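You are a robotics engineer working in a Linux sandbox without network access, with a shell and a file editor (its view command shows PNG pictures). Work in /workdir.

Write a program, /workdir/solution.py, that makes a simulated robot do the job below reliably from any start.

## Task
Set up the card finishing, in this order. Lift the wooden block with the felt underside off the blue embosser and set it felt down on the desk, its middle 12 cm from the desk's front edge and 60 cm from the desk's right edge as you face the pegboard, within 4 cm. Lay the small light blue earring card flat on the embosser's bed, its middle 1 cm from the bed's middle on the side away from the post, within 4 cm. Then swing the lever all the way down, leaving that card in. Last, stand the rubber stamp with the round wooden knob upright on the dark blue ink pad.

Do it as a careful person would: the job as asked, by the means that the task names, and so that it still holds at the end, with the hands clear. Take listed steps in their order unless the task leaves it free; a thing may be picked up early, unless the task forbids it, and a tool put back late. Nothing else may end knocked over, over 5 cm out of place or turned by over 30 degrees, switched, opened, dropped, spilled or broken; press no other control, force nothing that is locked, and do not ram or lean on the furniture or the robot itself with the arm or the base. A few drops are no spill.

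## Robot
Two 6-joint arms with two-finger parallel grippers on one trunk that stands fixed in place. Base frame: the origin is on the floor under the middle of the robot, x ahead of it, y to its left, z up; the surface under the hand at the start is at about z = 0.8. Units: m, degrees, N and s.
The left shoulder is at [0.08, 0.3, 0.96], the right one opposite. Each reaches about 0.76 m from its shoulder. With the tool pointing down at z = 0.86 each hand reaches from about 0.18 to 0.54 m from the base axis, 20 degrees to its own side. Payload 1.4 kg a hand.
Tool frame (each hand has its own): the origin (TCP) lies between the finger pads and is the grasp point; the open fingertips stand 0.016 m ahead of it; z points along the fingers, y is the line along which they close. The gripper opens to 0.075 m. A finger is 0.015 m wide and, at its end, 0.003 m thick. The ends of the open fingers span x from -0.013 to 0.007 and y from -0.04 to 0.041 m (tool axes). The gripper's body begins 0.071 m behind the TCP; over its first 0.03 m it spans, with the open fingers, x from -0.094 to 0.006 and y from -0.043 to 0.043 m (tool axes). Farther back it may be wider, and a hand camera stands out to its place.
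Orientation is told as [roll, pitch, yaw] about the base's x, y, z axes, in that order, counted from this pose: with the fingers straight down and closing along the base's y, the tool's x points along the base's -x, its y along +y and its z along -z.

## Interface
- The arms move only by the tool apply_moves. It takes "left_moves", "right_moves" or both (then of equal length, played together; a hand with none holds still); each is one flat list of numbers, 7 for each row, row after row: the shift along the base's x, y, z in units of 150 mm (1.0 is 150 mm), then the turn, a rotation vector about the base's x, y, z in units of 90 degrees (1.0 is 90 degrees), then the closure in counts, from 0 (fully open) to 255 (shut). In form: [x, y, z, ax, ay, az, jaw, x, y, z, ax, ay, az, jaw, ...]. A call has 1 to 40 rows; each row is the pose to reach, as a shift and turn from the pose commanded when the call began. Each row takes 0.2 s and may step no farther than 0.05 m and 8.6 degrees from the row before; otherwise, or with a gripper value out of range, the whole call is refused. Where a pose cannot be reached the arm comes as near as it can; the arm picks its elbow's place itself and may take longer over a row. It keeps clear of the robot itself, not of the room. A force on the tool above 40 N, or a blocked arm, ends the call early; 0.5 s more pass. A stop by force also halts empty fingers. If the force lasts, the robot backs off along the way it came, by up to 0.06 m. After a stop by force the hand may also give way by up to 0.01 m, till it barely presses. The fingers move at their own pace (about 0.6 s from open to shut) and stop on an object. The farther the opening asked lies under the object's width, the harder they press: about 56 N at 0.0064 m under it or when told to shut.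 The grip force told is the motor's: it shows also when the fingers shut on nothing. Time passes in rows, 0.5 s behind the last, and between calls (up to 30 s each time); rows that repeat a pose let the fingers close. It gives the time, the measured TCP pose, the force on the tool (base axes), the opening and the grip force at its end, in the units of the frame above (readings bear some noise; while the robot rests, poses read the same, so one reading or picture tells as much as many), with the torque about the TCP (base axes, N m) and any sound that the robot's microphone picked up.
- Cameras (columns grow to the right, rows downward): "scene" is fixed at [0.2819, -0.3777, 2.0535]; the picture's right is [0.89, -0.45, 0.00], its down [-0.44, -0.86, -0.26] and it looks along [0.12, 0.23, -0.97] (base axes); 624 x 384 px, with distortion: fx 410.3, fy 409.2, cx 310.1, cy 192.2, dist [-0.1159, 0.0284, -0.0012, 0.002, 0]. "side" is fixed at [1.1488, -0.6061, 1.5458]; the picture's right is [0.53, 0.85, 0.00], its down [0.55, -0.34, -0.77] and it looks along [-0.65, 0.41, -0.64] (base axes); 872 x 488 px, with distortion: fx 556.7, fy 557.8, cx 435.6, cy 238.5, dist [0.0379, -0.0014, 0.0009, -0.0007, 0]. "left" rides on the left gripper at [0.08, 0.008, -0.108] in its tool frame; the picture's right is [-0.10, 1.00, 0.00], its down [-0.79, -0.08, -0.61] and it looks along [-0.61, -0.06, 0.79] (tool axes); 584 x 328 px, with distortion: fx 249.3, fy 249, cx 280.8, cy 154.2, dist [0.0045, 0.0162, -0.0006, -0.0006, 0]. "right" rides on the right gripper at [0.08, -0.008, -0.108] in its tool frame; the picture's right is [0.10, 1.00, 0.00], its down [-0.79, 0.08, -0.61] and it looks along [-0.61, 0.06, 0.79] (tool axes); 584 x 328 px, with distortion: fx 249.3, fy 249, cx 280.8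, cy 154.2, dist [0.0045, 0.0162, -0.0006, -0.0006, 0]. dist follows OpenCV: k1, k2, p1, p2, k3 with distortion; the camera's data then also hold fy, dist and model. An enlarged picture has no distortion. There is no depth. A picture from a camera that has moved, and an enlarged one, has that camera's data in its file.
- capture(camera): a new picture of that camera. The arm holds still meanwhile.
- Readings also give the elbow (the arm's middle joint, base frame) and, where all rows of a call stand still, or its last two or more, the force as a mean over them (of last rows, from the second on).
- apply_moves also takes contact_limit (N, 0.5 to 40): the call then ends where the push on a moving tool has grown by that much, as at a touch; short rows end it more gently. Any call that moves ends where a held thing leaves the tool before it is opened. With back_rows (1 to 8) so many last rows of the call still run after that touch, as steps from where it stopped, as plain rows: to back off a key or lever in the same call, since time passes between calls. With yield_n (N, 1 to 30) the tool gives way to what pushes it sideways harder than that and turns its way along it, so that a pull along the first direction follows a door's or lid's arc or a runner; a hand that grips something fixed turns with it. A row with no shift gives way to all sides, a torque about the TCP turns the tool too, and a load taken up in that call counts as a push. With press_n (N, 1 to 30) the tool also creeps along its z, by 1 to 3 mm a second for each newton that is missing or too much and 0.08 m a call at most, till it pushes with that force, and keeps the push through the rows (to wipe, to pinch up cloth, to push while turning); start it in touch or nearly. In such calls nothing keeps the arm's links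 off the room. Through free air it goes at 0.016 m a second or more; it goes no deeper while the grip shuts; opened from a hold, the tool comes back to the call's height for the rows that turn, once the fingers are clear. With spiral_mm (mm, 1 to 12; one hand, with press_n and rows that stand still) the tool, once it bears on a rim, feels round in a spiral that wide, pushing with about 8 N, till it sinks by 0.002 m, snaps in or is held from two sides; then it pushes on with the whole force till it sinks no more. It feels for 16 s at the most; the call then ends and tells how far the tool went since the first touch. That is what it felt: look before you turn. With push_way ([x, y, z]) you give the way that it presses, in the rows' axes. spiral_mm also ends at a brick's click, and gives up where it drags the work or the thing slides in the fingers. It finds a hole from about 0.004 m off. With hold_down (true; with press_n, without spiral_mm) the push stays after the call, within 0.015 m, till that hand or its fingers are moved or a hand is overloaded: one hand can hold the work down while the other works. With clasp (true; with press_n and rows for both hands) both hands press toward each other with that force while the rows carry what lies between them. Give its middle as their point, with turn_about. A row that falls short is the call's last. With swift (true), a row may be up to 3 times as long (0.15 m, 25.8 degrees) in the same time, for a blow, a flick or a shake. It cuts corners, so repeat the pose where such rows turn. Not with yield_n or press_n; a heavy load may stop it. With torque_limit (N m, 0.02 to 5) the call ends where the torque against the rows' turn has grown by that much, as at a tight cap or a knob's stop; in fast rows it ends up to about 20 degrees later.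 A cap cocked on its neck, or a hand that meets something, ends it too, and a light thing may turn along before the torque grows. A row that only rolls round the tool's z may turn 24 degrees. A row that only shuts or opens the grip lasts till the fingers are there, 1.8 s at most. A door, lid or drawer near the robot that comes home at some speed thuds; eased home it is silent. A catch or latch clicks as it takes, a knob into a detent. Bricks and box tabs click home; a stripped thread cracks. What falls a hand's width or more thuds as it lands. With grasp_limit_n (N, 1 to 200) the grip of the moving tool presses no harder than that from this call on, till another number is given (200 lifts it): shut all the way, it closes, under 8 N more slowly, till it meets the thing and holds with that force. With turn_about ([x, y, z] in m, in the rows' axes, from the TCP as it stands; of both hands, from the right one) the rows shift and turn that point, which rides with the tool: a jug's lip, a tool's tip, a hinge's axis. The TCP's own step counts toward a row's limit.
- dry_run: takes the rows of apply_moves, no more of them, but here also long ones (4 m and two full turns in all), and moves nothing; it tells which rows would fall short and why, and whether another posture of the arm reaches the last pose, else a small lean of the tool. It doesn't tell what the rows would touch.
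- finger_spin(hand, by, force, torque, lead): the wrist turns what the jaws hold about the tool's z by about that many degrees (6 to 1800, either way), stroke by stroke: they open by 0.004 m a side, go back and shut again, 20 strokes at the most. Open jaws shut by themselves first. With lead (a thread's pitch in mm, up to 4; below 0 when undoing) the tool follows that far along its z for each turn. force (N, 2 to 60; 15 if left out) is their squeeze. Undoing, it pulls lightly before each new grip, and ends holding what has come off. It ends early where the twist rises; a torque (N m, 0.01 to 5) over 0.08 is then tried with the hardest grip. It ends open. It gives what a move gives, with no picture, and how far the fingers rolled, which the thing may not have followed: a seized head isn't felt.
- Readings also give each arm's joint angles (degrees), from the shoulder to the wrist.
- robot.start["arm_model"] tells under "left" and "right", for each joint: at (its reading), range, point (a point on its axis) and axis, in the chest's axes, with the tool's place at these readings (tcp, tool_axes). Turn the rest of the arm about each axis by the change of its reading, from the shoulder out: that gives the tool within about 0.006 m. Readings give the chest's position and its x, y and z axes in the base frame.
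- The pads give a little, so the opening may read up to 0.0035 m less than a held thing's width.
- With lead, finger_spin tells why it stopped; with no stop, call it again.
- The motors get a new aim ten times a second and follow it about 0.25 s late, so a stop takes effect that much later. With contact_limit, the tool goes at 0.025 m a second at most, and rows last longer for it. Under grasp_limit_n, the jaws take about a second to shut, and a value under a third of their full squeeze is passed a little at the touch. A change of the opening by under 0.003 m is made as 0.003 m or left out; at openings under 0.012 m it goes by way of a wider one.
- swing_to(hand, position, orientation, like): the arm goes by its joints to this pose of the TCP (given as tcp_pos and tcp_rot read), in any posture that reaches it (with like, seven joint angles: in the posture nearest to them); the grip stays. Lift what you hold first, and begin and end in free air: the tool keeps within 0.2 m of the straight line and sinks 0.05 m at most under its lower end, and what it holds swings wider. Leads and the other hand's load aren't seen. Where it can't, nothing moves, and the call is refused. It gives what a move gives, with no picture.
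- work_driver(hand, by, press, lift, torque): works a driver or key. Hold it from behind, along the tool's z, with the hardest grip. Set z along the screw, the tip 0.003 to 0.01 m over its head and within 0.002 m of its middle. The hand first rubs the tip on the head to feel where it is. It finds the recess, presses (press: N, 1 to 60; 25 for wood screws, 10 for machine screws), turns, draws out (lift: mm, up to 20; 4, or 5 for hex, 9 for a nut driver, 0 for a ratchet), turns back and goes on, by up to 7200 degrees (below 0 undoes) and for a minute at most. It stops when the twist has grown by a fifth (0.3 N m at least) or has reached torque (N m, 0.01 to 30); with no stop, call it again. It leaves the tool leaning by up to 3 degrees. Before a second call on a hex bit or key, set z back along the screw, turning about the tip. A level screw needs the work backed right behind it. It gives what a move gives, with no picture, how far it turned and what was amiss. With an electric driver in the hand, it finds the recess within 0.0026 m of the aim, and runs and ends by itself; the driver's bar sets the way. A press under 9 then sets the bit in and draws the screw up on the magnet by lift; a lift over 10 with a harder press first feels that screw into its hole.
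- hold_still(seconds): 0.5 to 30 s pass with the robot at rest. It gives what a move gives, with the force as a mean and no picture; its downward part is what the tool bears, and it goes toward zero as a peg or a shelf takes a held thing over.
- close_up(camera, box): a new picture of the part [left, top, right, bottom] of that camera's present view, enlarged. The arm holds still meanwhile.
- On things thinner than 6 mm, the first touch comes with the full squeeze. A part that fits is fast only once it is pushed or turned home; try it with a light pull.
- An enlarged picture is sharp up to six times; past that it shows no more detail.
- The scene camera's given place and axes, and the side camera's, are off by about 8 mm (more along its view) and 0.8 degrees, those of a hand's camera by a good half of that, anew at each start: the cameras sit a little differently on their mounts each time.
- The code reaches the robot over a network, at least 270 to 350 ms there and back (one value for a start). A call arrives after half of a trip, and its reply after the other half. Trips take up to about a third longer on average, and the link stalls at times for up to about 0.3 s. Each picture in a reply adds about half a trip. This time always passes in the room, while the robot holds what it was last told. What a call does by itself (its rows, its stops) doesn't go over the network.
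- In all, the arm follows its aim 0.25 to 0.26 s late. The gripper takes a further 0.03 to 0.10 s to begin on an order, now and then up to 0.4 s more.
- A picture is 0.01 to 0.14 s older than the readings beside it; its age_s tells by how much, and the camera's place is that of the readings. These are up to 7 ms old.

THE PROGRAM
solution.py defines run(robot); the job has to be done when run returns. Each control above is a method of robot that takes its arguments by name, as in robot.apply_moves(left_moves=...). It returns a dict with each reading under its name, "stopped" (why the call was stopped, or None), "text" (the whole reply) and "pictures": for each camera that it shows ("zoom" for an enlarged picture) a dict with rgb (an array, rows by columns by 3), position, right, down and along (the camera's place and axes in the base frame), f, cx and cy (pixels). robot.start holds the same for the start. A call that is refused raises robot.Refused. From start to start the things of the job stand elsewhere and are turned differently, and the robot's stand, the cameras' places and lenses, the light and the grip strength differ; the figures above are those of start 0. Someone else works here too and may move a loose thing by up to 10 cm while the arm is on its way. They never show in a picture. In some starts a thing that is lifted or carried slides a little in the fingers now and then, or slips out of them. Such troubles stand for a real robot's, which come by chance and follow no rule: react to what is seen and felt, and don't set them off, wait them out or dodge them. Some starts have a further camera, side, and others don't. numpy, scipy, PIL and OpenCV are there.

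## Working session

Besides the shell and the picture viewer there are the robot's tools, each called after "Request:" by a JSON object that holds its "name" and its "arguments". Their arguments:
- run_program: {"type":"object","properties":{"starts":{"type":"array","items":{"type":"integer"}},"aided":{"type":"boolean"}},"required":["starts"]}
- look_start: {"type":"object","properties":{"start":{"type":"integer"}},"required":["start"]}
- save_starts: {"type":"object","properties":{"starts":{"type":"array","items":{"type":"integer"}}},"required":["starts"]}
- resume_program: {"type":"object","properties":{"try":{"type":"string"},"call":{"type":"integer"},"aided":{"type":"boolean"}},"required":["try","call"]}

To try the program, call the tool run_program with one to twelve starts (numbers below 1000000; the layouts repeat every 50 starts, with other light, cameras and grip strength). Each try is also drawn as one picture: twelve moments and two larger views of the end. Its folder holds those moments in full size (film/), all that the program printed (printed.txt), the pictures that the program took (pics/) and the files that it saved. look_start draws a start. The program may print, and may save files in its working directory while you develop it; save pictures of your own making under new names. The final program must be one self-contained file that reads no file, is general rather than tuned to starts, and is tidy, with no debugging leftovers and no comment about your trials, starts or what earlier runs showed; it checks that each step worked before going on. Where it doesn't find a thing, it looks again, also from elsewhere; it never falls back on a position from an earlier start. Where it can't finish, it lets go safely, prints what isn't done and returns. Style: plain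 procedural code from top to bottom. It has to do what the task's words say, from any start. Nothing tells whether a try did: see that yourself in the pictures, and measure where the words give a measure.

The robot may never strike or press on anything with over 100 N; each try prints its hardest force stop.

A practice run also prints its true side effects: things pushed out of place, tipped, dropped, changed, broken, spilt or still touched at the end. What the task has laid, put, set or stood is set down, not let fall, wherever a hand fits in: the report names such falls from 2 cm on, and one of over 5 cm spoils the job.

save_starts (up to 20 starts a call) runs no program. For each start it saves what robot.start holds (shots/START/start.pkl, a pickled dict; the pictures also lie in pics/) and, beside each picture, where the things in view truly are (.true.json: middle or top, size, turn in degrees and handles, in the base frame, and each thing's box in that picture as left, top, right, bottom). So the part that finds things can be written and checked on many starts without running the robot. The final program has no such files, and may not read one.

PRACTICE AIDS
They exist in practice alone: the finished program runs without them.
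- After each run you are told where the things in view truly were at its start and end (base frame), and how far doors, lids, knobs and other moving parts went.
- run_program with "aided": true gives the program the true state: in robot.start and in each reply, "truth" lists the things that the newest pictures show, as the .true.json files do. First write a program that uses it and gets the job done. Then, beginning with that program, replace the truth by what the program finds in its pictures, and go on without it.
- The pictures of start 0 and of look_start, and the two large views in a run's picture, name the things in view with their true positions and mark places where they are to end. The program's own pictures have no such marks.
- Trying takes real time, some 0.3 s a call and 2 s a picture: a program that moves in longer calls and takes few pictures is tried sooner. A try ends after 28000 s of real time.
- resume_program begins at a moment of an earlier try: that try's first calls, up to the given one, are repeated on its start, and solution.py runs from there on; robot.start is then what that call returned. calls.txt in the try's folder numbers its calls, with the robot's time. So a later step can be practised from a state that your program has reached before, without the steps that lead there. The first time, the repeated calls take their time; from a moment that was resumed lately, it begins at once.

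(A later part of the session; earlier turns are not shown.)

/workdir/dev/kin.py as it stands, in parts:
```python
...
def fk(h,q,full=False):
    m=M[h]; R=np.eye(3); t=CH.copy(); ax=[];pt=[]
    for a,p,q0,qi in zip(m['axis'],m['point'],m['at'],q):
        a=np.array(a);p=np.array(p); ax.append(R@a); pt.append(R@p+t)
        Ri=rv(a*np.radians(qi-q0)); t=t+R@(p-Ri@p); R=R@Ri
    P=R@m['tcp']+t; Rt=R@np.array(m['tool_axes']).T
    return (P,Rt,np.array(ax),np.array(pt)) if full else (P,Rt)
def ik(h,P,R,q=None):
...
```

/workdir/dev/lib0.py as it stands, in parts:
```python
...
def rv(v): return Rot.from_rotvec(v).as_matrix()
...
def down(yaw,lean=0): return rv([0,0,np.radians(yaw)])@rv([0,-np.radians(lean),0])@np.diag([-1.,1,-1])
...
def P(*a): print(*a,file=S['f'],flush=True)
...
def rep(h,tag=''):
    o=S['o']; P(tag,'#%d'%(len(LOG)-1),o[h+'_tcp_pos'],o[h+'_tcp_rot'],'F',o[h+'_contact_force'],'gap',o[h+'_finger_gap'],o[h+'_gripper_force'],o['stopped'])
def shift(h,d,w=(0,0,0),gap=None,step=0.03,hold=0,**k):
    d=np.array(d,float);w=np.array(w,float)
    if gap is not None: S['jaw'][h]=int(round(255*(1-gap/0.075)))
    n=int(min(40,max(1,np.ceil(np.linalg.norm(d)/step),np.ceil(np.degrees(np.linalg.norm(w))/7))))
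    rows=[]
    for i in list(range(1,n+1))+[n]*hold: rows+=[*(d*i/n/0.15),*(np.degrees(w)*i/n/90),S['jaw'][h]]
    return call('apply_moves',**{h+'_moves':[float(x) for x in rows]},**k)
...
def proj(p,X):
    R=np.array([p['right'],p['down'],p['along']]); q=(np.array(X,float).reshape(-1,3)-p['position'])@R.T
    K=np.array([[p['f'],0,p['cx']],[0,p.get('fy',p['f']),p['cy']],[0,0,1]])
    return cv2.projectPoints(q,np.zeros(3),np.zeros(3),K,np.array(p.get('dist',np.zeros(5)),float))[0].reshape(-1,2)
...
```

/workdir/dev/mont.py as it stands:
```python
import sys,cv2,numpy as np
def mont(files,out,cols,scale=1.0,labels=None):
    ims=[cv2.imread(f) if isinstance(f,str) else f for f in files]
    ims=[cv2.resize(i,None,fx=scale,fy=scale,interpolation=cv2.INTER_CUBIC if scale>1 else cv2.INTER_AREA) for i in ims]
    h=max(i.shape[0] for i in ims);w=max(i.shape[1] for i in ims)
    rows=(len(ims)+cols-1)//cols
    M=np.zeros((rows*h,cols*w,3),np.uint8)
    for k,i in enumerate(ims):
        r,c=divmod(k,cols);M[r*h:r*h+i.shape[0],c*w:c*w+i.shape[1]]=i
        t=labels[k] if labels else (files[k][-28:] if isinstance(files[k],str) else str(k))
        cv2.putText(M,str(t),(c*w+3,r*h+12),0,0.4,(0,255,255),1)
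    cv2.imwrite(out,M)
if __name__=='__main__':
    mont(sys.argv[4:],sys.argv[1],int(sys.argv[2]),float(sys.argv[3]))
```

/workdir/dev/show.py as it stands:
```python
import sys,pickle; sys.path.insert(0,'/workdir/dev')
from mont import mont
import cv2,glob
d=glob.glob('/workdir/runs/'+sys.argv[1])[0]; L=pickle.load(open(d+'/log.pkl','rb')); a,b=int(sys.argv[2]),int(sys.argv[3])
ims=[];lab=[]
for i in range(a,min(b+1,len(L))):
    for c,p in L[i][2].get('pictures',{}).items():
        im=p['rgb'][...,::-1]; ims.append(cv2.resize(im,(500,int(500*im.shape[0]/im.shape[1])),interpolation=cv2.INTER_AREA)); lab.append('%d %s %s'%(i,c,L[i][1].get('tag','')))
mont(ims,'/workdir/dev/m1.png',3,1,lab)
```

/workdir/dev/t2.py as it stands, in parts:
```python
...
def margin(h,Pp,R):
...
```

Request:
{"name": "run_program", "arguments": {"starts": [2,3,10,35], "aided": true}}

```text
start 2: the program crashed; ended at 109 s after 66 calls; force stops 0; side effects: none; picture: runs/007_start2/film.png
truly, at the start (base frame, m): felt wiping block middle [0.495, 0.005, 0.829], turned -90.0 degrees; desk front top [0.43, 0.0, 0.8], turned -90.0 degrees; earring card middle [0.526, -0.074, 0.8], turned -78.0 degrees; embosser bed top [0.51, 0.05, 0.812], turned -90.0 degrees; embosser lever middle [0.534, 0.05, 0.88], turned to -0.0 degrees (shut 0.0, open 45.0); rubber stamp middle [0.54, 0.294, 0.839], turned 84.0 degrees; ink pad middle [0.372, 0.134, 0.807], turned -87.0 degrees; red jar lid middle [0.615, 0.29, 0.867], turned -90.0 degrees; red bead jar middle [0.615, 0.29, 0.835], turned -90.0 degrees; blue jar lid middle [0.615, 0.365, 0.867], turned -90.0 degrees; blue bead jar middle [0.615, 0.365, 0.835], turned -90.0 degrees; white jar lid middle [0.615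, 0.44, 0.867], turned -90.0 degrees; white bead jar middle [0.615, 0.44, 0.835], turned -90.0 degrees; index card middle [0.615, -0.47, 0.801], turned -90.0 degrees; card embosser middle [0.515, 0.05, 0.821], turned -90.0 degrees; bangle middle [0.62, 0.53, 0.803], turned -90.0 degrees
truly, at the end (base frame, m): felt wiping block middle [0.41, -0.204, 0.817], turned -91.0 degrees; desk front top [0.43, 0.0, 0.8], turned -90.0 degrees; earring card middle [0.526, -0.074, 0.8], turned -78.0 degrees; embosser bed top [0.512, 0.058, 0.812], turned -92.0 degrees; embosser lever middle [0.536, 0.057, 0.88], turned to -0.0 degrees (shut 0.0, open 45.0); rubber stamp middle [0.511, 0.265, 0.839], turned 82.0 degrees; ink pad middle [0.372, 0.134, 0.807], turned -87.0 degrees; red jar lid middle [0.615, 0.29, 0.867], turned -90.0 degrees; red bead jar middle [0.615, 0.29, 0.835], turned -90.0 degrees; blue jar lid middle [0.615, 0.365, 0.867], turned -90.0 degrees; blue bead jar middle [0.615, 0.365, 0.835], turned -90.0 degrees; card embosser middle [0.517, 0.058, 0.821], turned -92.0 degrees; white jar lid middle [0.615, 0.44, 0.867], turned -90.0 degrees; white bead jar middle [0.615, 0.44, 0.835], turned -90.0 degrees; resin pendant middle [0.73, 0.29, 0.803], turned 0.0 degrees; resin pendant middle [0.73, 0.345, 0.803], turned 0.0 degrees
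truly, parts that move: embosser lever turns from 0 (shut) to 45 (open) degrees: -0 at the start, -0 to 11.2 on the way, -0 at the end; wide shallow drawer slides from 0 (shut) to 360 (open) mm: 0 at the start, 0 to 0 on the way, 0 at the end; mirror light key slides from 0 (shut) to 2 (open) mm: -0 at the start, -0 to -0 on the way, -0 at the end; mirror head turns from 0 (shut) to 35 (open) degrees: 0 at the start, 0 to 0 on the way, 0 at the end; tare key slides from 0 (shut) to 2 (open) mm: -0 at the start, -0 to -0 on the way, -0 at the end
Traceback (most recent call last):
  File "solution.py", line 42, in run
    try: main(robot)
         ~~~~^^^^^^^
  File "solution.py", line 188, in main
    do_stamp(edge,dy)
    ~~~~~~~~^^^^^^^^^
  File "solution.py", line 147, in do_stamp
    d=p-c; d[2]=.854-c[2]-.008; shift(h,d,step=.005,hold=2); rep(h,'down'); tr('rubber stamp')
                                ~~~~~^^^^^^^^^^^^^^^^^^^^^^
  File "solution.py", line 26, in shift
    return call('apply_moves',**{h+'_moves':[float(x) for x in rows]},**k)
  File "solution.py", line 15, in call
    o=getattr(S['r'],n)(**k); LOG.append((n,k,o)); S['o'].update(o); S['T'].update({t['name']:t for t in o.get('truth') or []}); return o
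Refused: moves must be a list of 7 to 280 entries

start 3: the program ran to its end; ended at 119 s after 69 calls; force stops 0; side effects: none; picture: runs/007_start3/film.png
truly, at the start (base frame, m): felt wiping block middle [0.495, -0.045, 0.829], turned -90.0 degrees; desk front top [0.43, -0.05, 0.8], turned -90.0 degrees; earring card middle [0.444, -0.157, 0.8], turned 168.0 degrees; embosser bed top [0.51, 0.0, 0.812], turned -90.0 degrees; embosser lever middle [0.534, 0.0, 0.88], turned to -0.0 degrees (shut 0.0, open 45.0); rubber stamp middle [0.49, 0.245, 0.839], turned -92.0 degrees; ink pad middle [0.411, 0.194, 0.807], turned 165.0 degrees; blue jar lid middle [0.615, 0.315, 0.867], turned -90.0 degrees; blue bead jar middle [0.615, 0.315, 0.835], turned -90.0 degrees; red jar lid middle [0.615, 0.24, 0.867], turned -90.0 degrees; red bead jar middle [0.615, 0.24, 0.835], turned -90.0 degrees; white jar lid middle [0.615, 0.39, 0.867], turned -90.0 degrees; white bead jar middle [0.615, 0.39, 0.835], turned -90.0 degrees; bangle middle [0.62, 0.48, 0.803], turned -90.0 degrees; index card middle [0.615, -0.52, 0.801], turned -90.0 degrees; card embosser middle [0.515, 0.0, 0.821], turned -90.0 degrees
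truly, at the end (base frame, m): felt wiping block middle [0.417, -0.246, 0.817], turned -88.0 degrees; desk front top [0.43, -0.05, 0.8], turned -90.0 degrees; earring card middle [0.444, -0.157, 0.8], turned 168.0 degrees; embosser bed top [0.51, 0.001, 0.812], turned -94.0 degrees; embosser lever middle [0.534, 0.0, 0.88], turned to -0.0 degrees (shut 0.0, open 45.0); rubber stamp middle [0.416, 0.204, 0.854], turned 170.0 degrees; ink pad middle [0.411, 0.194, 0.807], turned 165.0 degrees; red jar lid middle [0.615, 0.24, 0.867], turned -90.0 degrees; red bead jar middle [0.615, 0.24, 0.835], turned -90.0 degrees; blue jar lid middle [0.615, 0.315, 0.867], turned -90.0 degrees; card embosser middle [0.515, 0.001, 0.821], turned -94.0 degrees; blue bead jar middle [0.615, 0.315, 0.835], turned -90.0 degrees; white jar lid middle [0.615, 0.39, 0.867], turned -90.0 degrees; white bead jar middle [0.615, 0.39, 0.835], turned -90.0 degrees; index card middle [0.615, -0.52, 0.801], turned -90.0 degrees; wide shallow drawer middle [0.493, -0.039, 0.698], slid to 0.0 (shut 0.0, open 0.36)
truly, parts that move: embosser lever turns from 0 (shut) to 45 (open) degrees: -0 at the start, -0 to 2.7 on the way, -0 at the end; wide shallow drawer slides from 0 (shut) to 360 (open) mm: 0 at the start, 0 to 0 on the way, 0 at the end; left top drawer slides from 0 (shut) to 360 (open) mm: 0 at the start, 0 to 0 on the way, 0 at the end; right top drawer slides from 0 (shut) to 360 (open) mm: 0 at the start, 0 to 0 on the way, 0 at the end; mirror light key slides from 0 (shut) to 2 (open) mm: -0 at the start, -0 to -0 on the way, -0 at the end; tare key slides from 0 (shut) to 2 (open) mm: -0 at the start, -0 to -0 on the way, -0 at the end

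start 10: the program ran to its end; ended at 115 s after 69 calls; force stops 0; side effects: none; picture: runs/007_start10/film.png
truly, at the start (base frame, m): felt wiping block middle [0.445, -0.095, 0.829], turned -90.0 degrees; desk front top [0.38, -0.1, 0.8], turned -90.0 degrees; earring card middle [0.281, -0.259, 0.8], turned 102.0 degrees; embosser bed top [0.46, -0.05, 0.812], turned -90.0 degrees; embosser lever middle [0.484, -0.05, 0.88], turned to -0.0 degrees (shut 0.0, open 45.0); rubber stamp middle [0.365, 0.24, 0.839], turned 24.0 degrees; ink pad middle [0.328, 0.098, 0.807], turned 178.0 degrees; blue jar lid middle [0.565, 0.265, 0.867], turned -90.0 degrees; white jar lid middle [0.565, 0.34, 0.867], turned -90.0 degrees; blue bead jar middle [0.565, 0.265, 0.835], turned -90.0 degrees; white bead jar middle [0.565, 0.34, 0.835], turned -90.0 degrees; red jar lid middle [0.565, 0.19, 0.867], turned -90.0 degrees; red bead jar middle [0.565, 0.19, 0.835], turned -90.0 degrees; bangle middle [0.57, 0.43, 0.803], turned -90.0 degrees; card embosser middle [0.465, -0.05, 0.821], turned -90.0 degrees; wide shallow drawer middle [0.443, -0.089, 0.698], slid to 0.0 (shut 0.0, open 0.36)
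truly, at the end (base frame, m): felt wiping block middle [0.361, -0.302, 0.817], turned -92.0 degrees; desk front top [0.38, -0.1, 0.8], turned -90.0 degrees; earring card middle [0.281, -0.259, 0.8], turned 102.0 degrees; embosser bed top [0.465, -0.04, 0.812], turned -92.0 degrees; embosser lever middle [0.489, -0.041, 0.88], turned to -0.0 degrees (shut 0.0, open 45.0); rubber stamp middle [0.33, 0.097, 0.854], turned -1.0 degrees; ink pad middle [0.328, 0.098, 0.807], turned 178.0 degrees; card embosser middle [0.47, -0.041, 0.821], turned -92.0 degrees; red jar lid middle [0.565, 0.19, 0.867], turned -90.0 degrees; red bead jar middle [0.565, 0.19, 0.835], turned -90.0 degrees; blue jar lid middle [0.565, 0.265, 0.867], turned -90.0 degrees; blue bead jar middle [0.565, 0.265, 0.835], turned -90.0 degrees; index card middle [0.565, -0.57, 0.801], turned -90.0 degrees; wide shallow drawer middle [0.443, -0.089, 0.698], slid to 0.0 (shut 0.0, open 0.36); white jar lid middle [0.565, 0.34, 0.867], turned -90.0 degrees; white bead jar middle [0.565, 0.34, 0.835], turned -90.0 degrees
truly, parts that move: embosser lever turns from 0 (shut) to 45 (open) degrees: -0 at the start, -0 to 8.7 on the way, -0 at the end; wide shallow drawer slides from 0 (shut) to 360 (open) mm: 0 at the start, 0 to 0 on the way, 0 at the end; left top drawer slides from 0 (shut) to 360 (open) mm: 0 at the start, 0 to 0 on the way, 0 at the end; right top drawer slides from 0 (shut) to 360 (open) mm: 0 at the start, 0 to 0 on the way, 0 at the end; tare key slides from 0 (shut) to 2 (open) mm: -0 at the start, -0 to -0 on the way, -0 at the end

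start 35: the program ran to its end; ended at 118 s after 69 calls; force stops 0; side effects: none; picture: runs/007_start35/film.png
truly, at the start (base frame, m): felt wiping block middle [0.545, 0.005, 0.829], turned -90.0 degrees; desk front top [0.48, 0.0, 0.8], turned -90.0 degrees; earring card middle [0.605, -0.11, 0.8], turned -74.0 degrees; embosser bed top [0.56, 0.05, 0.812], turned -90.0 degrees; embosser lever middle [0.584, 0.05, 0.88], turned to -0.0 degrees (shut 0.0, open 45.0); rubber stamp middle [0.514, 0.169, 0.839], turned 45.0 degrees; ink pad middle [0.386, 0.275, 0.807], turned -44.0 degrees; red jar lid middle [0.665, 0.29, 0.867], turned -90.0 degrees; red bead jar middle [0.665, 0.29, 0.835], turned -90.0 degrees; blue jar lid middle [0.665, 0.365, 0.867], turned -90.0 degrees; blue bead jar middle [0.665, 0.365, 0.835], turned -90.0 degrees; white jar lid middle [0.665, 0.44, 0.867], turned -90.0 degrees; white bead jar middle [0.665, 0.44, 0.835], turned -90.0 degrees; card embosser middle [0.565, 0.05, 0.821], turned -90.0 degrees; index card middle [0.665, -0.47, 0.801], turned -90.0 degrees; bangle middle [0.67, 0.53, 0.803], turned -90.0 degrees
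truly, at the end (base frame, m): felt wiping block middle [0.453, -0.191, 0.817], turned -82.0 degrees; desk front top [0.48, 0.0, 0.8], turned -90.0 degrees; earring card middle [0.605, -0.11, 0.8], turned -74.0 degrees; embosser bed top [0.556, 0.046, 0.812], turned -92.0 degrees; embosser lever middle [0.579, 0.045, 0.88], turned to -0.0 degrees (shut 0.0, open 45.0); rubber stamp middle [0.388, 0.277, 0.854], turned -42.0 degrees; ink pad middle [0.386, 0.275, 0.807], turned -44.0 degrees; red jar lid middle [0.665, 0.29, 0.867], turned -90.0 degrees; red bead jar middle [0.665, 0.29, 0.835], turned -90.0 degrees; blue jar lid middle [0.665, 0.365, 0.867], turned -90.0 degrees; blue bead jar middle [0.665, 0.365, 0.835], turned -90.0 degrees; card embosser middle [0.561, 0.046, 0.821], turned -92.0 degrees; white jar lid middle [0.665, 0.44, 0.867], turned -90.0 degrees; white bead jar middle [0.665, 0.44, 0.835], turned -90.0 degrees; index card middle [0.665, -0.47, 0.801], turned -90.0 degrees; right top drawer middle [0.54, -0.575, 0.672], slid to 0.0 (shut 0.0, open 0.36)
truly, parts that move: embosser lever turns from 0 (shut) to 45 (open) degrees: -0 at the start, -0 to 2.1 on the way, -0 at the end; right top drawer slides from 0 (shut) to 360 (open) mm: 0 at the start, 0 to 0 on the way, 0 at the end; wide shallow drawer slides from 0 (shut) to 360 (open) mm: 0 at the start, 0 to 0 on the way, 0 at the end; left top drawer slides from 0 (shut) to 360 (open) mm: 0 at the start, 0 to 0 on the way, 0 at the end; mirror light key slides from 0 (shut) to 2 (open) mm: -0 at the start, -0 to -0 on the way, -0 at the end; mirror head turns from 0 (shut) to 35 (open) degrees: 0 at the start, 0 to 0 on the way, 0 at the end; tare key slides from 0 (shut) to 2 (open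) mm: -0 at the start, -0 to -0 on the way, -0 at the end; spray bottle trigger turns from 0 (shut) to 20 (open) degrees: -0 at the start, -0 to -0 on the way, -0 at the end
```

```bash
cd /workdir; for s in 2 35; do grep -i "lever" runs/007_start$s/log.txt | sed 's/ None//g; s/, /,/g; s/  */ /g; s/>> embosser lever//' | paste - - | cut -c1-150; done; tail -14 runs/007_start2/log.txt | cut -c1-100 | grep -v "^go"; python3 dev/show.py 007_start2 22 34
```

```text
lever grip #38 [0.5105,0.0461,0.9271] [-2.4,-45.1,1.6] F [-1.6,-1.9,1.4] gap 0.0296 56.4	lever a61 #39 [0.5083,0.0482,0.9266] [-1.7,-47.8,1.0] F [7.6,
  [0.534,0.051,0.88] -0.0	lever a52 #40 [0.5057,0.0491,0.9251] [-1.4,-50.1,0.8] F [8.8,5.8,4.9] gap 0.0294 57.1
  [0.532,0.052,0.88] 0.4	lever a43 #41 [0.5019,0.0496,0.9221] [-1.2,-52.1,0.7] F [8.9,4.7,6.4] gap 0.0294 57.0
  [0.53,0.052,0.879] 2.4	lever a34 #42 [0.4988,0.0497,0.9197] [-0.9,-54.0,0.2] F [8.1,3.6,7.0] gap 0.0294 56.4
  [0.529,0.052,0.878] 4.1	lever a25 #43 [0.4964,0.0501,0.9169] [-0.6,-55.7,-0.4] F [5.3,1.6,10.9] gap 0.0296 56.6
  [0.528,0.052,0.877] 5.7	lever a16 #44 [0.4947,0.0507,0.9153] [0.0,-57.1,-1.4] F [3.5,3.1,14.1] gap 0.0296 57.1
  [0.527,0.053,0.877] 6.5	lever a7 #45 [0.493,0.0521,0.9124] [0.8,-58.9,-2.8] F [2.1,-0.3,17.2] gap 0.0296 56.7
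  [0.526,0.053,0.876] 8.0	lever a-2 #46 [0.4915,0.0539,0.9093] [2.0,-60.6,-4.6] F [-3.8,-4.9,20.2] gap 0.0298 57.1
  [0.526,0.054,0.874] 9.6	lever a-11 #47 [0.4915,0.0574,0.9062] [4.5,-62.5,-7.8] F [-5.1,-5.5,22.3] gap 0.0302 57.3
  [0.527,0.057,0.873] 11.2	lever relax #48 [0.4914,0.0563,0.9075] [4.1,-61.7,-7.4] F [4.0,2.3,11.6] gap 0.0302 56.6
  [0.527,0.057,0.874] 10.8	  [0.536,0.057,0.88] -0.0
lever grip #38 [0.559,0.052,0.9277] [-0.7,-44.9,1.0] F [-6.2,-5.9,-0.7] gap 0.0297 57.3	lever a61 #39 [0.5565,0.0548,0.9278] [0.0,-47.3,1.1] F [8.7,6.
  [0.583,0.049,0.88] -0.0	lever a52 #40 [0.5538,0.0548,0.9269] [0.9,-50.3,-0.3] F [9.4,6.8,4.1] gap 0.0297 58.1
  [0.582,0.049,0.881] -0.0	lever a43 #41 [0.5502,0.0548,0.9258] [2.0,-52.4,-1.5] F [9.6,6.3,6.0] gap 0.0297 58.2
  [0.579,0.048,0.881] 0.3	lever a34 #42 [0.5476,0.0557,0.9233] [2.7,-54.3,-2.5] F [5.4,1.3,6.8] gap 0.0297 57.9
  [0.578,0.048,0.88] 1.3	lever a25 #43 [0.5466,0.0563,0.9218] [3.6,-55.9,-3.7] F [8.5,5.2,10.3] gap 0.03 58.1
  [0.578,0.048,0.879] 2.0	lever a16 #44 [0.5458,0.057,0.9203] [4.6,-57.5,-5.2] F [4.2,1.6,13.8] gap 0.0302 58.2
  [0.577,0.048,0.879] 2.1	lever a7 #45 [0.5461,0.0574,0.9196] [6.2,-59.3,-7.4] F [4.2,0.7,15.6] gap 0.0302 58.0
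  [0.578,0.048,0.88] 1.7	lever a-2 #46 [0.5475,0.0581,0.9191] [8.2,-61.2,-10.3] F [-1.1,-2.4,17.7] gap 0.0305 58.0
  [0.579,0.048,0.88] 0.6	lever a-11 #47 [0.5482,0.0589,0.9182] [10.0,-62.9,-12.9] F [-4.0,-5.4,20.8] gap 0.0308 57.5
  [0.579,0.048,0.88] -0.0	lever relax #48 [0.5512,0.0516,0.9254] [7.1,-63.7,-11.0] F [-0.2,0.6,1.2] gap 0.0305 57.8 stopped in row 1 (right hand): the
  [0.579,0.045,0.88] -0.0	  [0.579,0.045,0.88] -0.0
   >> rubber stamp [0.54, 0.294, 0.839] 84.0 0 None
   >> ink pad [0.372, 0.134, 0.807] -87.0 0 None
lean 15 yaw 0
   >> rubber stamp [0.54, 0.294, 0.839] 84.0 0 None
grip #61 [0.5402, 0.2941, 0.8677] [-0.1, -15.0, -0.3] F [-0.5, -0.1, 1.5] gap 0.0302 22.4 None
   >> rubber stamp [0.54, 0.291, 0.839] 84.0 0 None
   >> rubber stamp [0.511, 0.265, 0.839] 82.0 0 None
   >> ink pad [0.372, 0.134, 0.807] -87.0 0 None
```

View /workdir/dev/m1.png

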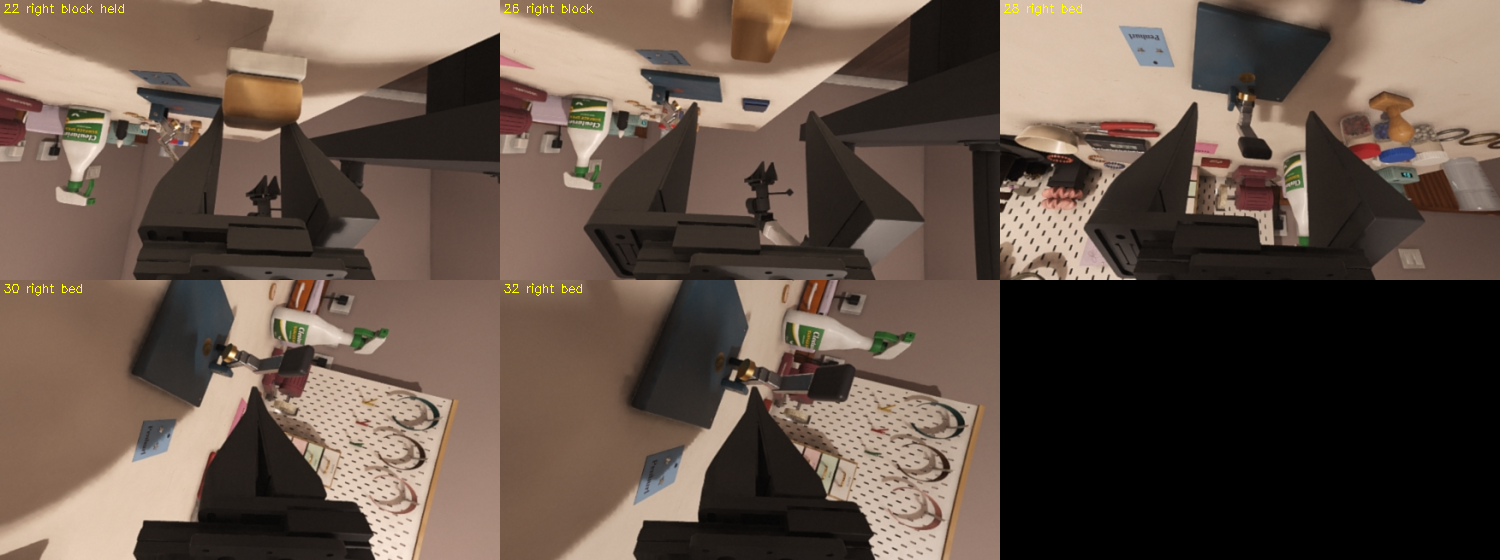

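```bash
cd /workdir; cat > dev/gains.py <<'E'
import kin; from kin import *
np.set_printoptions(precision=2,suppress=True,linewidth=200)
for s in (2,3,10,35):
    L=pickle.load(open(f'/workdir/runs/007_start{s}/log.pkl','rb')); kin.M=L[0][2]['arm_model']; h='right'
    o=L[38][2]; P,R=fk(h,o['right_joint angles']); A=[];B=[]
    for i in range(39,48):
        n,k,o=L[i]; P=P+np.array(k['right_moves'][-7:-4])*.15; q=np.array(o['right_joint angles'])
        qc,e,_=ik(h,P,R,q); p,r,ax,pt=fk(h,q,True)
        tau=np.c_[np.cross(ax,p-pt),ax]@np.r_[o['right_contact_force'],o['right_moment']]
        A.append(np.radians(q-qc));B.append(tau)
    A=np.delete(A,2,1);B=np.delete(B,2,1)
    print(s,'kp',(A*B).sum(0)/(A*A).sum(0),'last defl',np.degrees(A[-1]),'tau',B[-1],'M',o['right_moment'])
L=pickle.load(open(f'/workdir/runs/007_start2/log.pkl','rb'))
for i in range(61,66): o=L[i][2]; print(i,L[i][0],o.get('left_tcp_pos'),o.get('left_finger_gap'),o['stopped'],[k for k in o if 'sound' in k or 'hear' in k])
print(set(k for n,_,o in L for k in o))
E
cd dev; python3 gains.py
```

```text
2 kp [32.64 93.   86.68 16.59 10.88  8.25] last defl [-0.3  -7.23 -4.21 -6.28 10.94 -6.22] tau [ -0.56 -10.71  -5.51  -1.04   2.29  -0.99] M [-0.87, 0.11, -0.01]
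3 kp [37.94 89.51 84.14 15.41 10.22  8.82] last defl [-1.2  -7.57 -4.46 -8.94 10.58 -5.44] tau [ -1.32 -11.12  -5.91  -1.63   2.1   -1.04] M [-0.75, 0.26, 0.29]
10 kp [39.28 88.62 75.09 12.94 10.87  8.63] last defl [ -0.23  -7.08  -4.38 -10.31  12.45  -5.99] tau [ -0.65 -10.46  -5.8   -1.92   2.55  -0.94] M [-0.89, 0.1, -0.19]
35 kp [ 29.19 103.14  70.83  18.02   8.61   9.27] last defl [-0.99 -6.73 -5.6  -6.62  9.97 -5.06] tau [ -0.84 -11.29  -6.17  -1.62   1.68  -0.88] M [-0.61, 0.07, 0.36]
61 apply_moves [0.5402, 0.2941, 0.8677] 0.0302 None []
62 apply_moves [0.5375, 0.2939, 0.89] 0.0302 None []
63 capture None None None []
64 apply_moves [0.4975, 0.2551, 0.8948] 0.0 stopped in row 5 (left hand): the held thing left the tool; the commanded pose is now the measured one []
65 capture None None None []
{'right_joint angles', 'arm_model', 'left_finger_gap', 'text', 'right_mean force', 'left_tcp_rot', 'right_tcp_pos', 'right_moment', 'right_elbow', 'stopped in row 5 (left hand)', 'left_elbow', 'taken', 'left_contact_force', 'left_joint angles', "left joints allow a turn about the tool's z of", 'chest position', 'right_tcp_rot', '1.32 times; it has an f, cx and cy of its own', 'stopped', 'chest axes', 'left_moment', 'pictures', 'left_tcp_pos', 'truth', 'right_contact_force', 'right_gripper_force', 'clock', 'left_gripper_force', 'right_finger_gap', "right joints allow a turn about the tool's z of", 'left_mean force'}
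```

```bash
cd /workdir; cat > dev/t4.py <<'E'
K=np.array([60,85,1,80,13,10,10.])
def ik(h,Pp,R,q):
    q=np.array(q,float)
    for i in range(50):
        p,r,ax,pt=fk(h,q); e=np.r_[Pp-p,0.2*Rot.from_matrix(R@r.T).as_rotvec()]
        if np.linalg.norm(e)<1e-4: break
        J=np.c_[np.cross(ax,p-pt),0.2*ax].T
        q=q+np.degrees(J.T@np.linalg.solve(J@J.T+1e-4*np.eye(6),e))
    return q
def main(robot):
    h='right'; P(list(robot.start))
    if 'arm_model' not in robot.start: robot.start.update({k:v for k,v in pickle.load(open('/workdir/shots/0/start.pkl','rb')).items() if k in('arm_model','chest position')})
    shift(h,[0,0,0],gap=0,grasp_limit_n=14); rep(h,'grip')
    p0,R0=fk(h,S['o']['right_joint angles'])[:2]; aim=(p0,R0); F=0; last=p0
    for i in range(22):
        q=S['o']['right_joint angles']; p=fk(h,q)[0]
        if np.linalg.norm(p-last)<.005: F+=2
        if F>26: break
        last=p; q=ik(h,p,R0,q); p,r,ax,pt=fk(h,q)
        a=np.arcsin(np.clip((.098+p[2]-p0[2])/.112,-1,1)); f=F*np.array([-np.sin(a*.4),0,-np.cos(a*.4)])
        new=fk(h,q+np.degrees(np.cross(ax,p-pt)@f/K))[:2]
        shift(h,new[0]-aim[0],Rot.from_matrix(new[1]@aim[1].T).as_rotvec(),step=.008); aim=new
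        o=S['o'];t=S['T']['embosser lever']; P(F,round(61-np.degrees(a)),o['right_tcp_pos'],o['right_tcp_rot'],o['right_contact_force'],t['now'],t['pivot'][:2],o['stopped'] or '')
    for i in range(14):
        q=S['o']['right_joint angles']; p=fk(h,q)[0]; F=max(F*.6-1,-2)
        q=ik(h,p,R0,q); p,r,ax,pt=fk(h,q)
        a=np.arcsin(np.clip((.098+p[2]-p0[2])/.112,-1,1)); f=F*np.array([-np.sin(a*.4),0,-np.cos(a*.4)])
        new=fk(h,q+np.degrees(np.cross(ax,p-pt)@f/K))[:2]
        shift(h,new[0]-aim[0],Rot.from_matrix(new[1]@aim[1].T).as_rotvec(),step=.012); aim=new
        o=S['o'];t=S['T']['embosser lever']; P(round(F,1),o['right_tcp_pos'],o['right_tcp_rot'],t['now'],t['pivot'][:2],o['stopped'] or '')
E
cat dev/lib0.py dev/t2.py dev/t4.py > solution.py
```

```text
(no output)
```

Request:
{"name": "resume_program", "arguments": {"try": "007_start2", "call": 36, "aided": true}}

```text
start 2: the program ran to its end; ended at 116 s after 35 calls; force stops 0; side effects: embosser was pushed out of place; embosser lever is still touched; picture: runs/008_start2/film.png
truly, at the start (base frame, m): felt wiping block middle [0.495, 0.005, 0.829], turned -90.0 degrees; desk front top [0.43, 0.0, 0.8], turned -90.0 degrees; earring card middle [0.526, -0.074, 0.8], turned -78.0 degrees; embosser bed top [0.51, 0.05, 0.812], turned -90.0 degrees; embosser lever middle [0.534, 0.05, 0.88], turned to -0.0 degrees (shut 0.0, open 45.0); rubber stamp middle [0.54, 0.294, 0.839], turned 84.0 degrees; ink pad middle [0.372, 0.134, 0.807], turned -87.0 degrees; red jar lid middle [0.615, 0.29, 0.867], turned -90.0 degrees; red bead jar middle [0.615, 0.29, 0.835], turned -90.0 degrees; blue jar lid middle [0.615, 0.365, 0.867], turned -90.0 degrees; blue bead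 jar middle [0.615, 0.365, 0.835], turned -90.0 degrees; white jar lid middle [0.615, 0.44, 0.867], turned -90.0 degrees; white bead jar middle [0.615, 0.44, 0.835], turned -90.0 degrees; index card middle [0.615, -0.47, 0.801], turned -90.0 degrees; card embosser middle [0.515, 0.05, 0.821], turned -90.0 degrees; bangle middle [0.62, 0.53, 0.803], turned -90.0 degrees
truly, at the end (base frame, m): felt wiping block middle [0.41, -0.204, 0.817], turned -91.0 degrees; desk front top [0.43, 0.0, 0.8], turned -90.0 degrees; earring card middle [0.526, -0.074, 0.8], turned -78.0 degrees; embosser bed top [0.581, 0.078, 0.813], turned -85.0 degrees; embosser lever middle [0.606, 0.08, 0.881], turned to -0.0 degrees (shut 0.0, open 45.0); rubber stamp middle [0.54, 0.294, 0.839], turned 84.0 degrees; ink pad middle [0.372, 0.134, 0.807], turned -87.0 degrees; card embosser middle [0.586, 0.079, 0.822], turned -85.0 degrees; red jar lid middle [0.615, 0.29, 0.867], turned -90.0 degrees; red bead jar middle [0.615, 0.29, 0.835], turned -90.0 degrees; resin pendant middle [0.73, 0.29, 0.803], turned 0.0 degrees; blue jar lid middle [0.615, 0.365, 0.867], turned -90.0 degrees; blue bead jar middle [0.615, 0.365, 0.835], turned -90.0 degrees; index card middle [0.845, -0.01, 0.801], turned -90.0 degrees; pliers middle [0.758, -0.172, 0.808], turned -82.0 degrees; resin pendant middle [0.73, 0.345, 0.803], turned 0.0 degrees
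truly, parts that move: embosser lever turns from 0 (shut) to 45 (open) degrees: -0 at the start, -0 to 19.4 on the way, -0 at the end; wide shallow drawer slides from 0 (shut) to 360 (open) mm: 0 at the start, 0 to 0 on the way, 0 at the end; mirror light key slides from 0 (shut) to 2 (open) mm: -0 at the start, -0 to -0 on the way, -0 at the end; mirror head turns from 0 (shut) to 35 (open) degrees: 0 at the start, 0 to 0 on the way, 0 at the end; tare key slides from 0 (shut) to 2 (open) mm: -0 at the start, -0 to -0 on the way, -0 at the end; spray bottle trigger turns from 0 (shut) to 20 (open) degrees: -0 at the start, -0 to -0 on the way, -0 at the end
```

```bash
cd /workdir; d=$(ls -d runs/* | tail -1); head -1 $d/log.txt | grep -c arm_model; tail -n +2 $d/log.txt | sed 's/, /,/g' | cut -c1-140
```

```text
1
grip #1 [0.512,0.0468,0.9261] [-2.4,-45.1,1.5] F [1.7,1.4,2.9] gap 0.0298 15.7 None
2 0 [0.5108,0.0481,0.9252] [-2.5,-44.9,1.8] [-2.1,-3.7,0.5] -0.0 [0.566,0.051] 
4 0 [0.51,0.0485,0.9249] [-2.4,-44.7,2.0] [2.2,0.2,5.5] -0.0 [0.566,0.051] 
6 0 [0.5095,0.0487,0.9246] [-2.6,-44.7,2.1] [3.3,1.0,6.8] -0.0 [0.566,0.051] 
8 1 [0.5089,0.0487,0.9241] [-2.9,-44.7,2.4] [-2.4,-7.7,5.5] -0.0 [0.566,0.051] 
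10 1 [0.5085,0.0486,0.9239] [-2.9,-44.6,2.4] [4.4,-2.1,10.0] 0.0 [0.566,0.051] 
12 2 [0.5072,0.0482,0.9225] [-3.2,-44.7,2.7] [-1.3,-5.8,8.2] 0.2 [0.566,0.051] 
14 3 [0.5052,0.0478,0.9212] [-3.6,-44.5,3.1] [5.4,0.1,14.4] 1.2 [0.566,0.051] 
16 5 [0.4992,0.0475,0.9169] [-4.0,-44.1,3.5] [2.6,-3.0,13.6] 4.7 [0.566,0.051] 
16 8 [0.4937,0.0475,0.9111] [-4.1,-43.8,3.5] [5.3,-0.2,15.8] 6.4 [0.566,0.051] 
16 12 [0.4899,0.0474,0.9076] [-4.1,-44.2,3.5] [3.5,-1.4,14.9] 8.9 [0.566,0.051] 
16 15 [0.4879,0.0471,0.9051] [-3.8,-44.5,3.4] [5.2,-0.5,15.8] 10.4 [0.566,0.051] 
18 17 [0.4818,0.0469,0.898] [-4.0,-44.2,3.6] [1.9,-2.0,15.9] 14.5 [0.566,0.051] 
18 22 [0.478,0.0469,0.8927] [-4.0,-44.3,3.5] [3.0,-1.6,16.7] 17.5 [0.566,0.051] 
18 26 [0.4752,0.0472,0.8876] [-3.9,-44.3,3.5] [5.8,0.3,16.7] 18.7 [0.566,0.052] 
18 28 [0.4735,0.047,0.8833] [-3.7,-44.7,3.3] [3.5,-0.2,17.1] 19.4 [0.565,0.052] 
20 31 [0.4943,0.0496,0.8985] [-0.1,-50.8,-2.0] [2.7,1.5,3.6] -0.0 [0.56,0.051] stopped in row 3 (right hand): the arm was blocked; the comma
20 22 [0.4925,0.049,0.9004] [-3.4,-45.7,1.4] [0.1,-0.1,2.1] -0.0 [0.559,0.051] 
22 20 [0.492,0.0488,0.8997] [-3.4,-45.6,1.5] [-0.2,-3.2,3.0] -0.0 [0.559,0.051] 
24 21 [0.4916,0.0489,0.8997] [-3.1,-45.9,1.3] [6.1,3.5,4.1] -0.0 [0.559,0.051] 
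26 21 [0.4878,0.0481,0.8995] [-2.7,-44.9,1.3] [8.0,5.8,6.1] -0.0 [0.556,0.051] 
15.8 [0.4922,0.0501,0.9006] [-2.9,-45.7,1.6] -0.0 [0.558,0.054] 
8.5 [0.5135,0.063,0.9002] [-3.0,-48.5,2.3] -0.0 [0.576,0.069] 
4.1 [0.5487,0.0828,0.9028] [-0.8,-51.3,0.2] -0.0 [0.605,0.086] 
1.5 [0.5714,0.0962,0.908] [0.8,-52.4,-1.0] -0.0 [0.628,0.105] 
-0.1 [0.5756,0.0907,0.8883] [-1.1,-52.2,0.7] -0.0 [0.635,0.098] 
-1.1 [0.5875,0.0873,0.8932] [0.4,-53.4,-1.2] -0.0 [0.644,0.091] 
-1.6 [0.5972,0.0906,0.9027] [2.5,-55.7,-2.3] -0.0 [0.651,0.092] 
-2.0 [0.5754,0.0698,0.9435] [13.4,-62.6,-9.9] -0.0 [0.613,0.059] stopped in row 5 (right hand): the arm was blocked; the commanded pose is n
-2 [0.572,0.0674,0.9126] [-4.4,-49.5,4.3] -0.0 [0.631,0.079] 
-2 [0.583,0.076,0.9109] [-1.3,-52.4,1.7] -0.0 [0.636,0.081] 
-2 [0.5865,0.0797,0.923] [4.2,-56.5,-2.4] -0.0 [0.637,0.081] 
-2 [0.59,0.0823,0.9042] [0.5,-53.5,1.7] -0.0 [0.645,0.092] 
-2 [0.5834,0.0776,0.9079] [4.3,-56.9,-1.6] -0.0 [0.64,0.086] 
-2 [0.5796,0.0748,0.9043] [1.1,-54.2,0.6] -0.0 [0.637,0.083] 
```

```bash
cd /workdir; grep -h "lever relax" runs/007_start*/log.txt | cut -c60-260; cat > dev/t5.py <<'E'
def main(robot):
    h='right'
    shift(h,[0,0,0],gap=0,grasp_limit_n=200); rep(h,'grip')
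    p0,R0=fk(h,S['o']['right_joint angles'])[:2]; aim=(p0,R0); F=8; last=p0
    for i in range(26):
        q=S['o']['right_joint angles']; p=fk(h,q)[0]
        if np.linalg.norm(p-last)<.005: F+=2
        if F>36: break
        l=next(l for l in range(14,46) if margin(h,p,down(0,l))>8 or l==45); l=max(l,45-5*i)
        last=p; q=ik(h,p,down(0,l),q); p,r,ax,pt=fk(h,q)
        a=np.arcsin(np.clip((.098+p[2]-p0[2])/.112,-1,1)); f=F*np.array([-np.sin(a*.4),0,-np.cos(a*.4)])
        dq=np.degrees(np.cross(ax,p-pt)@f/K); new=fk(h,q+dq)[:2]
        shift(h,new[0]-aim[0],Rot.from_matrix(new[1]@aim[1].T).as_rotvec(),step=.008); aim=new
        o=S['o'];t=S['T']['embosser lever']; P(F,l,round(61-np.degrees(a)),o['right_tcp_pos'],o['right_tcp_rot'],o['right_contact_force'],t['now'],t['pivot'][:2],'lag %.3f'%np.linalg.norm(new[0]-o['right_tcp_pos']),np.round(q+dq-o['right_joint angles']).astype(int)[[1,3,4,5]],(o['stopped'] or '')[10:60])
        if o['stopped']: break
E
cat dev/lib0.py dev/t2.py dev/t4.py dev/t5.py > solution.py
```

```text
2] F [1.0, 0.3, 1.0] gap 0.0304 56.3 stopped in row 1 (right hand): the arm was blocked; the commanded pose is now the measured one
 F [4.0, 2.3, 11.6] gap 0.0302 56.6 None
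] F [-0.6, 0.5, 1.5] gap 0.0296 51.2 stopped in row 1 (right hand): the arm was blocked; the commanded pose is now the measured one
] F [-0.2, 0.6, 1.2] gap 0.0305 57.8 stopped in row 1 (right hand): the arm was blocked; the commanded pose is now the measured one
```

Request:
{"name": "resume_program", "arguments": {"try": "007_start2", "call": 36, "aided": true}}

```text
start 2: the program ran to its end; ended at 89 s after 14 calls; force stops 0; side effects: embosser lever is still touched; picture: runs/009_start2/film.png
truly, at the start (base frame, m): felt wiping block middle [0.495, 0.005, 0.829], turned -90.0 degrees; desk front top [0.43, 0.0, 0.8], turned -90.0 degrees; earring card middle [0.526, -0.074, 0.8], turned -78.0 degrees; embosser bed top [0.51, 0.05, 0.812], turned -90.0 degrees; embosser lever middle [0.534, 0.05, 0.88], turned to -0.0 degrees (shut 0.0, open 45.0); rubber stamp middle [0.54, 0.294, 0.839], turned 84.0 degrees; ink pad middle [0.372, 0.134, 0.807], turned -87.0 degrees; red jar lid middle [0.615, 0.29, 0.867], turned -90.0 degrees; red bead jar middle [0.615, 0.29, 0.835], turned -90.0 degrees; blue jar lid middle [0.615, 0.365, 0.867], turned -90.0 degrees; blue bead jar middle [0.615, 0.365, 0.835], turned -90.0 degrees; white jar lid middle [0.615, 0.44, 0.867], turned -90.0 degrees; white bead jar middle [0.615, 0.44, 0.835], turned -90.0 degrees; index card middle [0.615, -0.47, 0.801], turned -90.0 degrees; card embosser middle [0.515, 0.05, 0.821], turned -90.0 degrees; bangle middle [0.62, 0.53, 0.803], turned -90.0 degrees
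truly, at the end (base frame, m): felt wiping block middle [0.41, -0.204, 0.817], turned -91.0 degrees; desk front top [0.43, 0.0, 0.8], turned -90.0 degrees; earring card middle [0.526, -0.074, 0.8], turned -78.0 degrees; embosser bed top [0.511, 0.052, 0.812], turned -91.0 degrees; embosser lever middle [0.535, 0.051, 0.88], turned to 0.1 degrees (shut 0.0, open 45.0); rubber stamp middle [0.54, 0.294, 0.839], turned 84.0 degrees; ink pad middle [0.372, 0.134, 0.807], turned -87.0 degrees; card embosser middle [0.516, 0.052, 0.821], turned -91.0 degrees; red jar lid middle [0.615, 0.29, 0.867], turned -90.0 degrees; red bead jar middle [0.615, 0.29, 0.835], turned -90.0 degrees; blue jar lid middle [0.615, 0.365, 0.867], turned -90.0 degrees; pliers middle [0.758, -0.172, 0.808], turned -82.0 degrees; blue bead jar middle [0.615, 0.365, 0.835], turned -90.0 degrees; resin pendant middle [0.73, 0.29, 0.803], turned 0.0 degrees; index card middle [0.845, -0.01, 0.801], turned -90.0 degrees; left top drawer middle [0.491, 0.596, 0.672], slid to 0.0 (shut 0.0, open 0.36)
truly, parts that move: embosser lever turns from 0 (shut) to 45 (open) degrees: -0 at the start, -0 to 3.4 on the way, 0.1 at the end; wide shallow drawer slides from 0 (shut) to 360 (open) mm: 0 at the start, 0 to 0 on the way, 0 at the end; left top drawer slides from 0 (shut) to 360 (open) mm: 0 at the start, 0 to 0 on the way, 0 at the end
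```

```bash
cd /workdir; d=$(ls -d runs/* | tail -1); cat $d/log.txt | sed 's/, /,/g' | cut -c1-190
```

```text
grip #1 [0.511,0.0465,0.9272] [-2.3,-45.0,1.5] F [0.3,0.3,2.8] gap 0.0294 56.8 None
10 45 0 [0.5067,0.0484,0.9245] [-2.4,-45.0,2.5] [7.1,5.0,11.3] 0.3 [0.566,0.052] lag 0.073 [ 3  3  6 -5] 
10 40 2 [0.5067,0.0482,0.925] [-2.8,-41.0,2.6] [-4.0,-7.5,5.6] -0.0 [0.566,0.052] lag 0.074 [ 3  3  6 -6] 
12 35 1 [0.5062,0.0477,0.9259] [-2.8,-36.2,2.4] [3.6,1.0,12.8] 0.0 [0.566,0.052] lag 0.082 [ 4  3  7 -7] 
14 32 1 [0.4991,0.042,0.9108] [-4.7,-30.4,3.2] [3.2,-2.1,10.5] 0.3 [0.566,0.052] lag 0.074 [ 2  6  5 -7] 
14 28 13 [0.5049,0.0477,0.925] [-2.0,-32.6,1.9] [-2.4,-2.3,13.2] 1.1 [0.566,0.052] lag 0.099 [ 5  6  8 -9] 
14 32 1 [0.5045,0.0479,0.9253] [-2.2,-32.7,2.0] [0.3,-5.4,11.0] 1.2 [0.566,0.052] lag 0.090 [ 3  6  7 -7] 
16 32 1 [0.5008,0.046,0.9195] [-3.3,-31.4,2.4] [4.4,0.1,13.8] 1.2 [0.566,0.052] lag 0.095 [ 2  9  5 -8] 
16 30 7 [0.5025,0.048,0.9245] [-2.4,-32.5,2.0] [-1.7,-3.9,12.7] 1.8 [0.566,0.052] lag 0.103 [ 5  5  9 -9] 
16 31 2 [0.5026,0.0484,0.9247] [-2.5,-32.2,1.9] [0.4,-4.0,12.9] 1.8 [0.565,0.052] lag 0.100 [ 3  8  7 -8] 
18 31 2 [0.5036,0.0511,0.9303] [-1.4,-33.1,1.5] [-0.8,-6.0,12.8] 2.6 [0.565,0.052] lag 0.116 [ 7  4 11 -9] 
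18 33 -3 [0.5027,0.0516,0.9306] [-1.6,-33.3,1.5] [3.9,-3.9,13.8] 2.9 [0.565,0.052] lag 0.116 [ 4  8  9 -8] 
20 33 -5 [0.4979,0.0485,0.9226] [-2.8,-32.1,2.2] [3.4,-5.0,15.2] 3.4 [0.565,0.052] lag 0.118 [ 6  5 11 -9] 
20 30 4 [0.5112,0.0493,0.9297] [-2.7,-35.3,1.4] [6.8,4.9,2.3] 0.2 [0.567,0.051] lag 0.136 [  6   6  14 -12]  row 1 (right hand): the arm was blocked; the comm
```

```bash
cd /workdir; cat > dev/geo.py <<'E'
from lib0 import *
from scipy.optimize import least_squares
def cal(p,X,U):
    def cam(v):
        q=dict(p); R=rv(v[:3]); q['position']=p['position']+v[3:]
        for k in('right','down','along'): q[k]=R@p[k]
        return q
    r=least_squares(lambda v:np.r_[(proj(cam(v),X)-U).ravel()/2,v[:3]/.014,v[3:]/.01],np.zeros(6)); print('res',np.round(r.fun[:-6]*2,1)); return cam(r.x)
a=pickle.load(open('../runs/003_start0/zooms.pkl','rb')); b=pickle.load(open('../runs/003_start4/zooms.pkl','rb'))
for p in a: p['position']=p['position']-[.565,0,.8]
for p in b: p['position']=p['position']-[.515,-.05,.8]
A=cal(a[0],[(-.064,-.071,.011),(-.064,.071,.011),(.064,.071,.011),(.064,-.071,.011),(-.134,-.15,0),(-.185,.093,.015)],np.array([(251,289),(455,195),(612,322),(404,428),(57,274),(353,72)]))
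B=cal(b[0],[(.064,-.071,.011),(.064,.071,.011),(-.064,.071,.011),(-.179,-.098,0),(-.193,.036,.015)],np.array([(279,317),(497,430),(636,276),(508,68),(705,118)]))
def tri(u,v,n):
    r=least_squares(lambda X:np.r_[proj(A,X)[0]-u,proj(B,X)[0]-v],np.zeros(3)); print(n,r.x,np.round(r.fun,1))
tri((423,104),(441,95),'top right');tri((465,91),(492,116),'top left');tri((487,152),(470,175),'bot left');tri((446,169),(418,154),'bot right')
tri((451,321),(439,317),'anvil'); tri((472,342),(366,327),'pin r'); tri((501,349),(377,337),'bar end r'); tri((487,262),(390,253),'knee r')
E
cd dev; python3 geo.py
```

```text
res [ 0.2 -5.7 -1.2  0.1  1.6  3.  -0.6 -0.3  1.1  3.2 -1.3 -0.4]
res [ 0.9 -1.4 -0.3  1.1 -0.   0.4 -0.5  1.3 -0.2 -1.4]
top right [-0.0124 -0.0126  0.139 ] [ 1.2  2.6  1.1 -2.7]
top left [-0.0149  0.0165  0.1355] [ 0.1  0.2  0.1 -0.2]
bot left [0.0059 0.0167 0.1111] [-0.4 -0.9 -0.4  0.9]
bot right [ 0.0092 -0.0129  0.114 ] [ 0.3  0.5  0.2 -0.6]
anvil [ 0.0175 -0.0001  0.0113] [ 0.7  1.5  0.7 -1.5]
pin r [ 0.0529 -0.0174  0.0292] [ 3.6  6.9  3.4 -7.1]
bar end r [ 0.06   -0.0067  0.0293] [ 0.1  0.1  0.1 -0.1]
knee r [ 0.0422 -0.008   0.0746] [ 0.5  1.1  0.5 -1.1]
```

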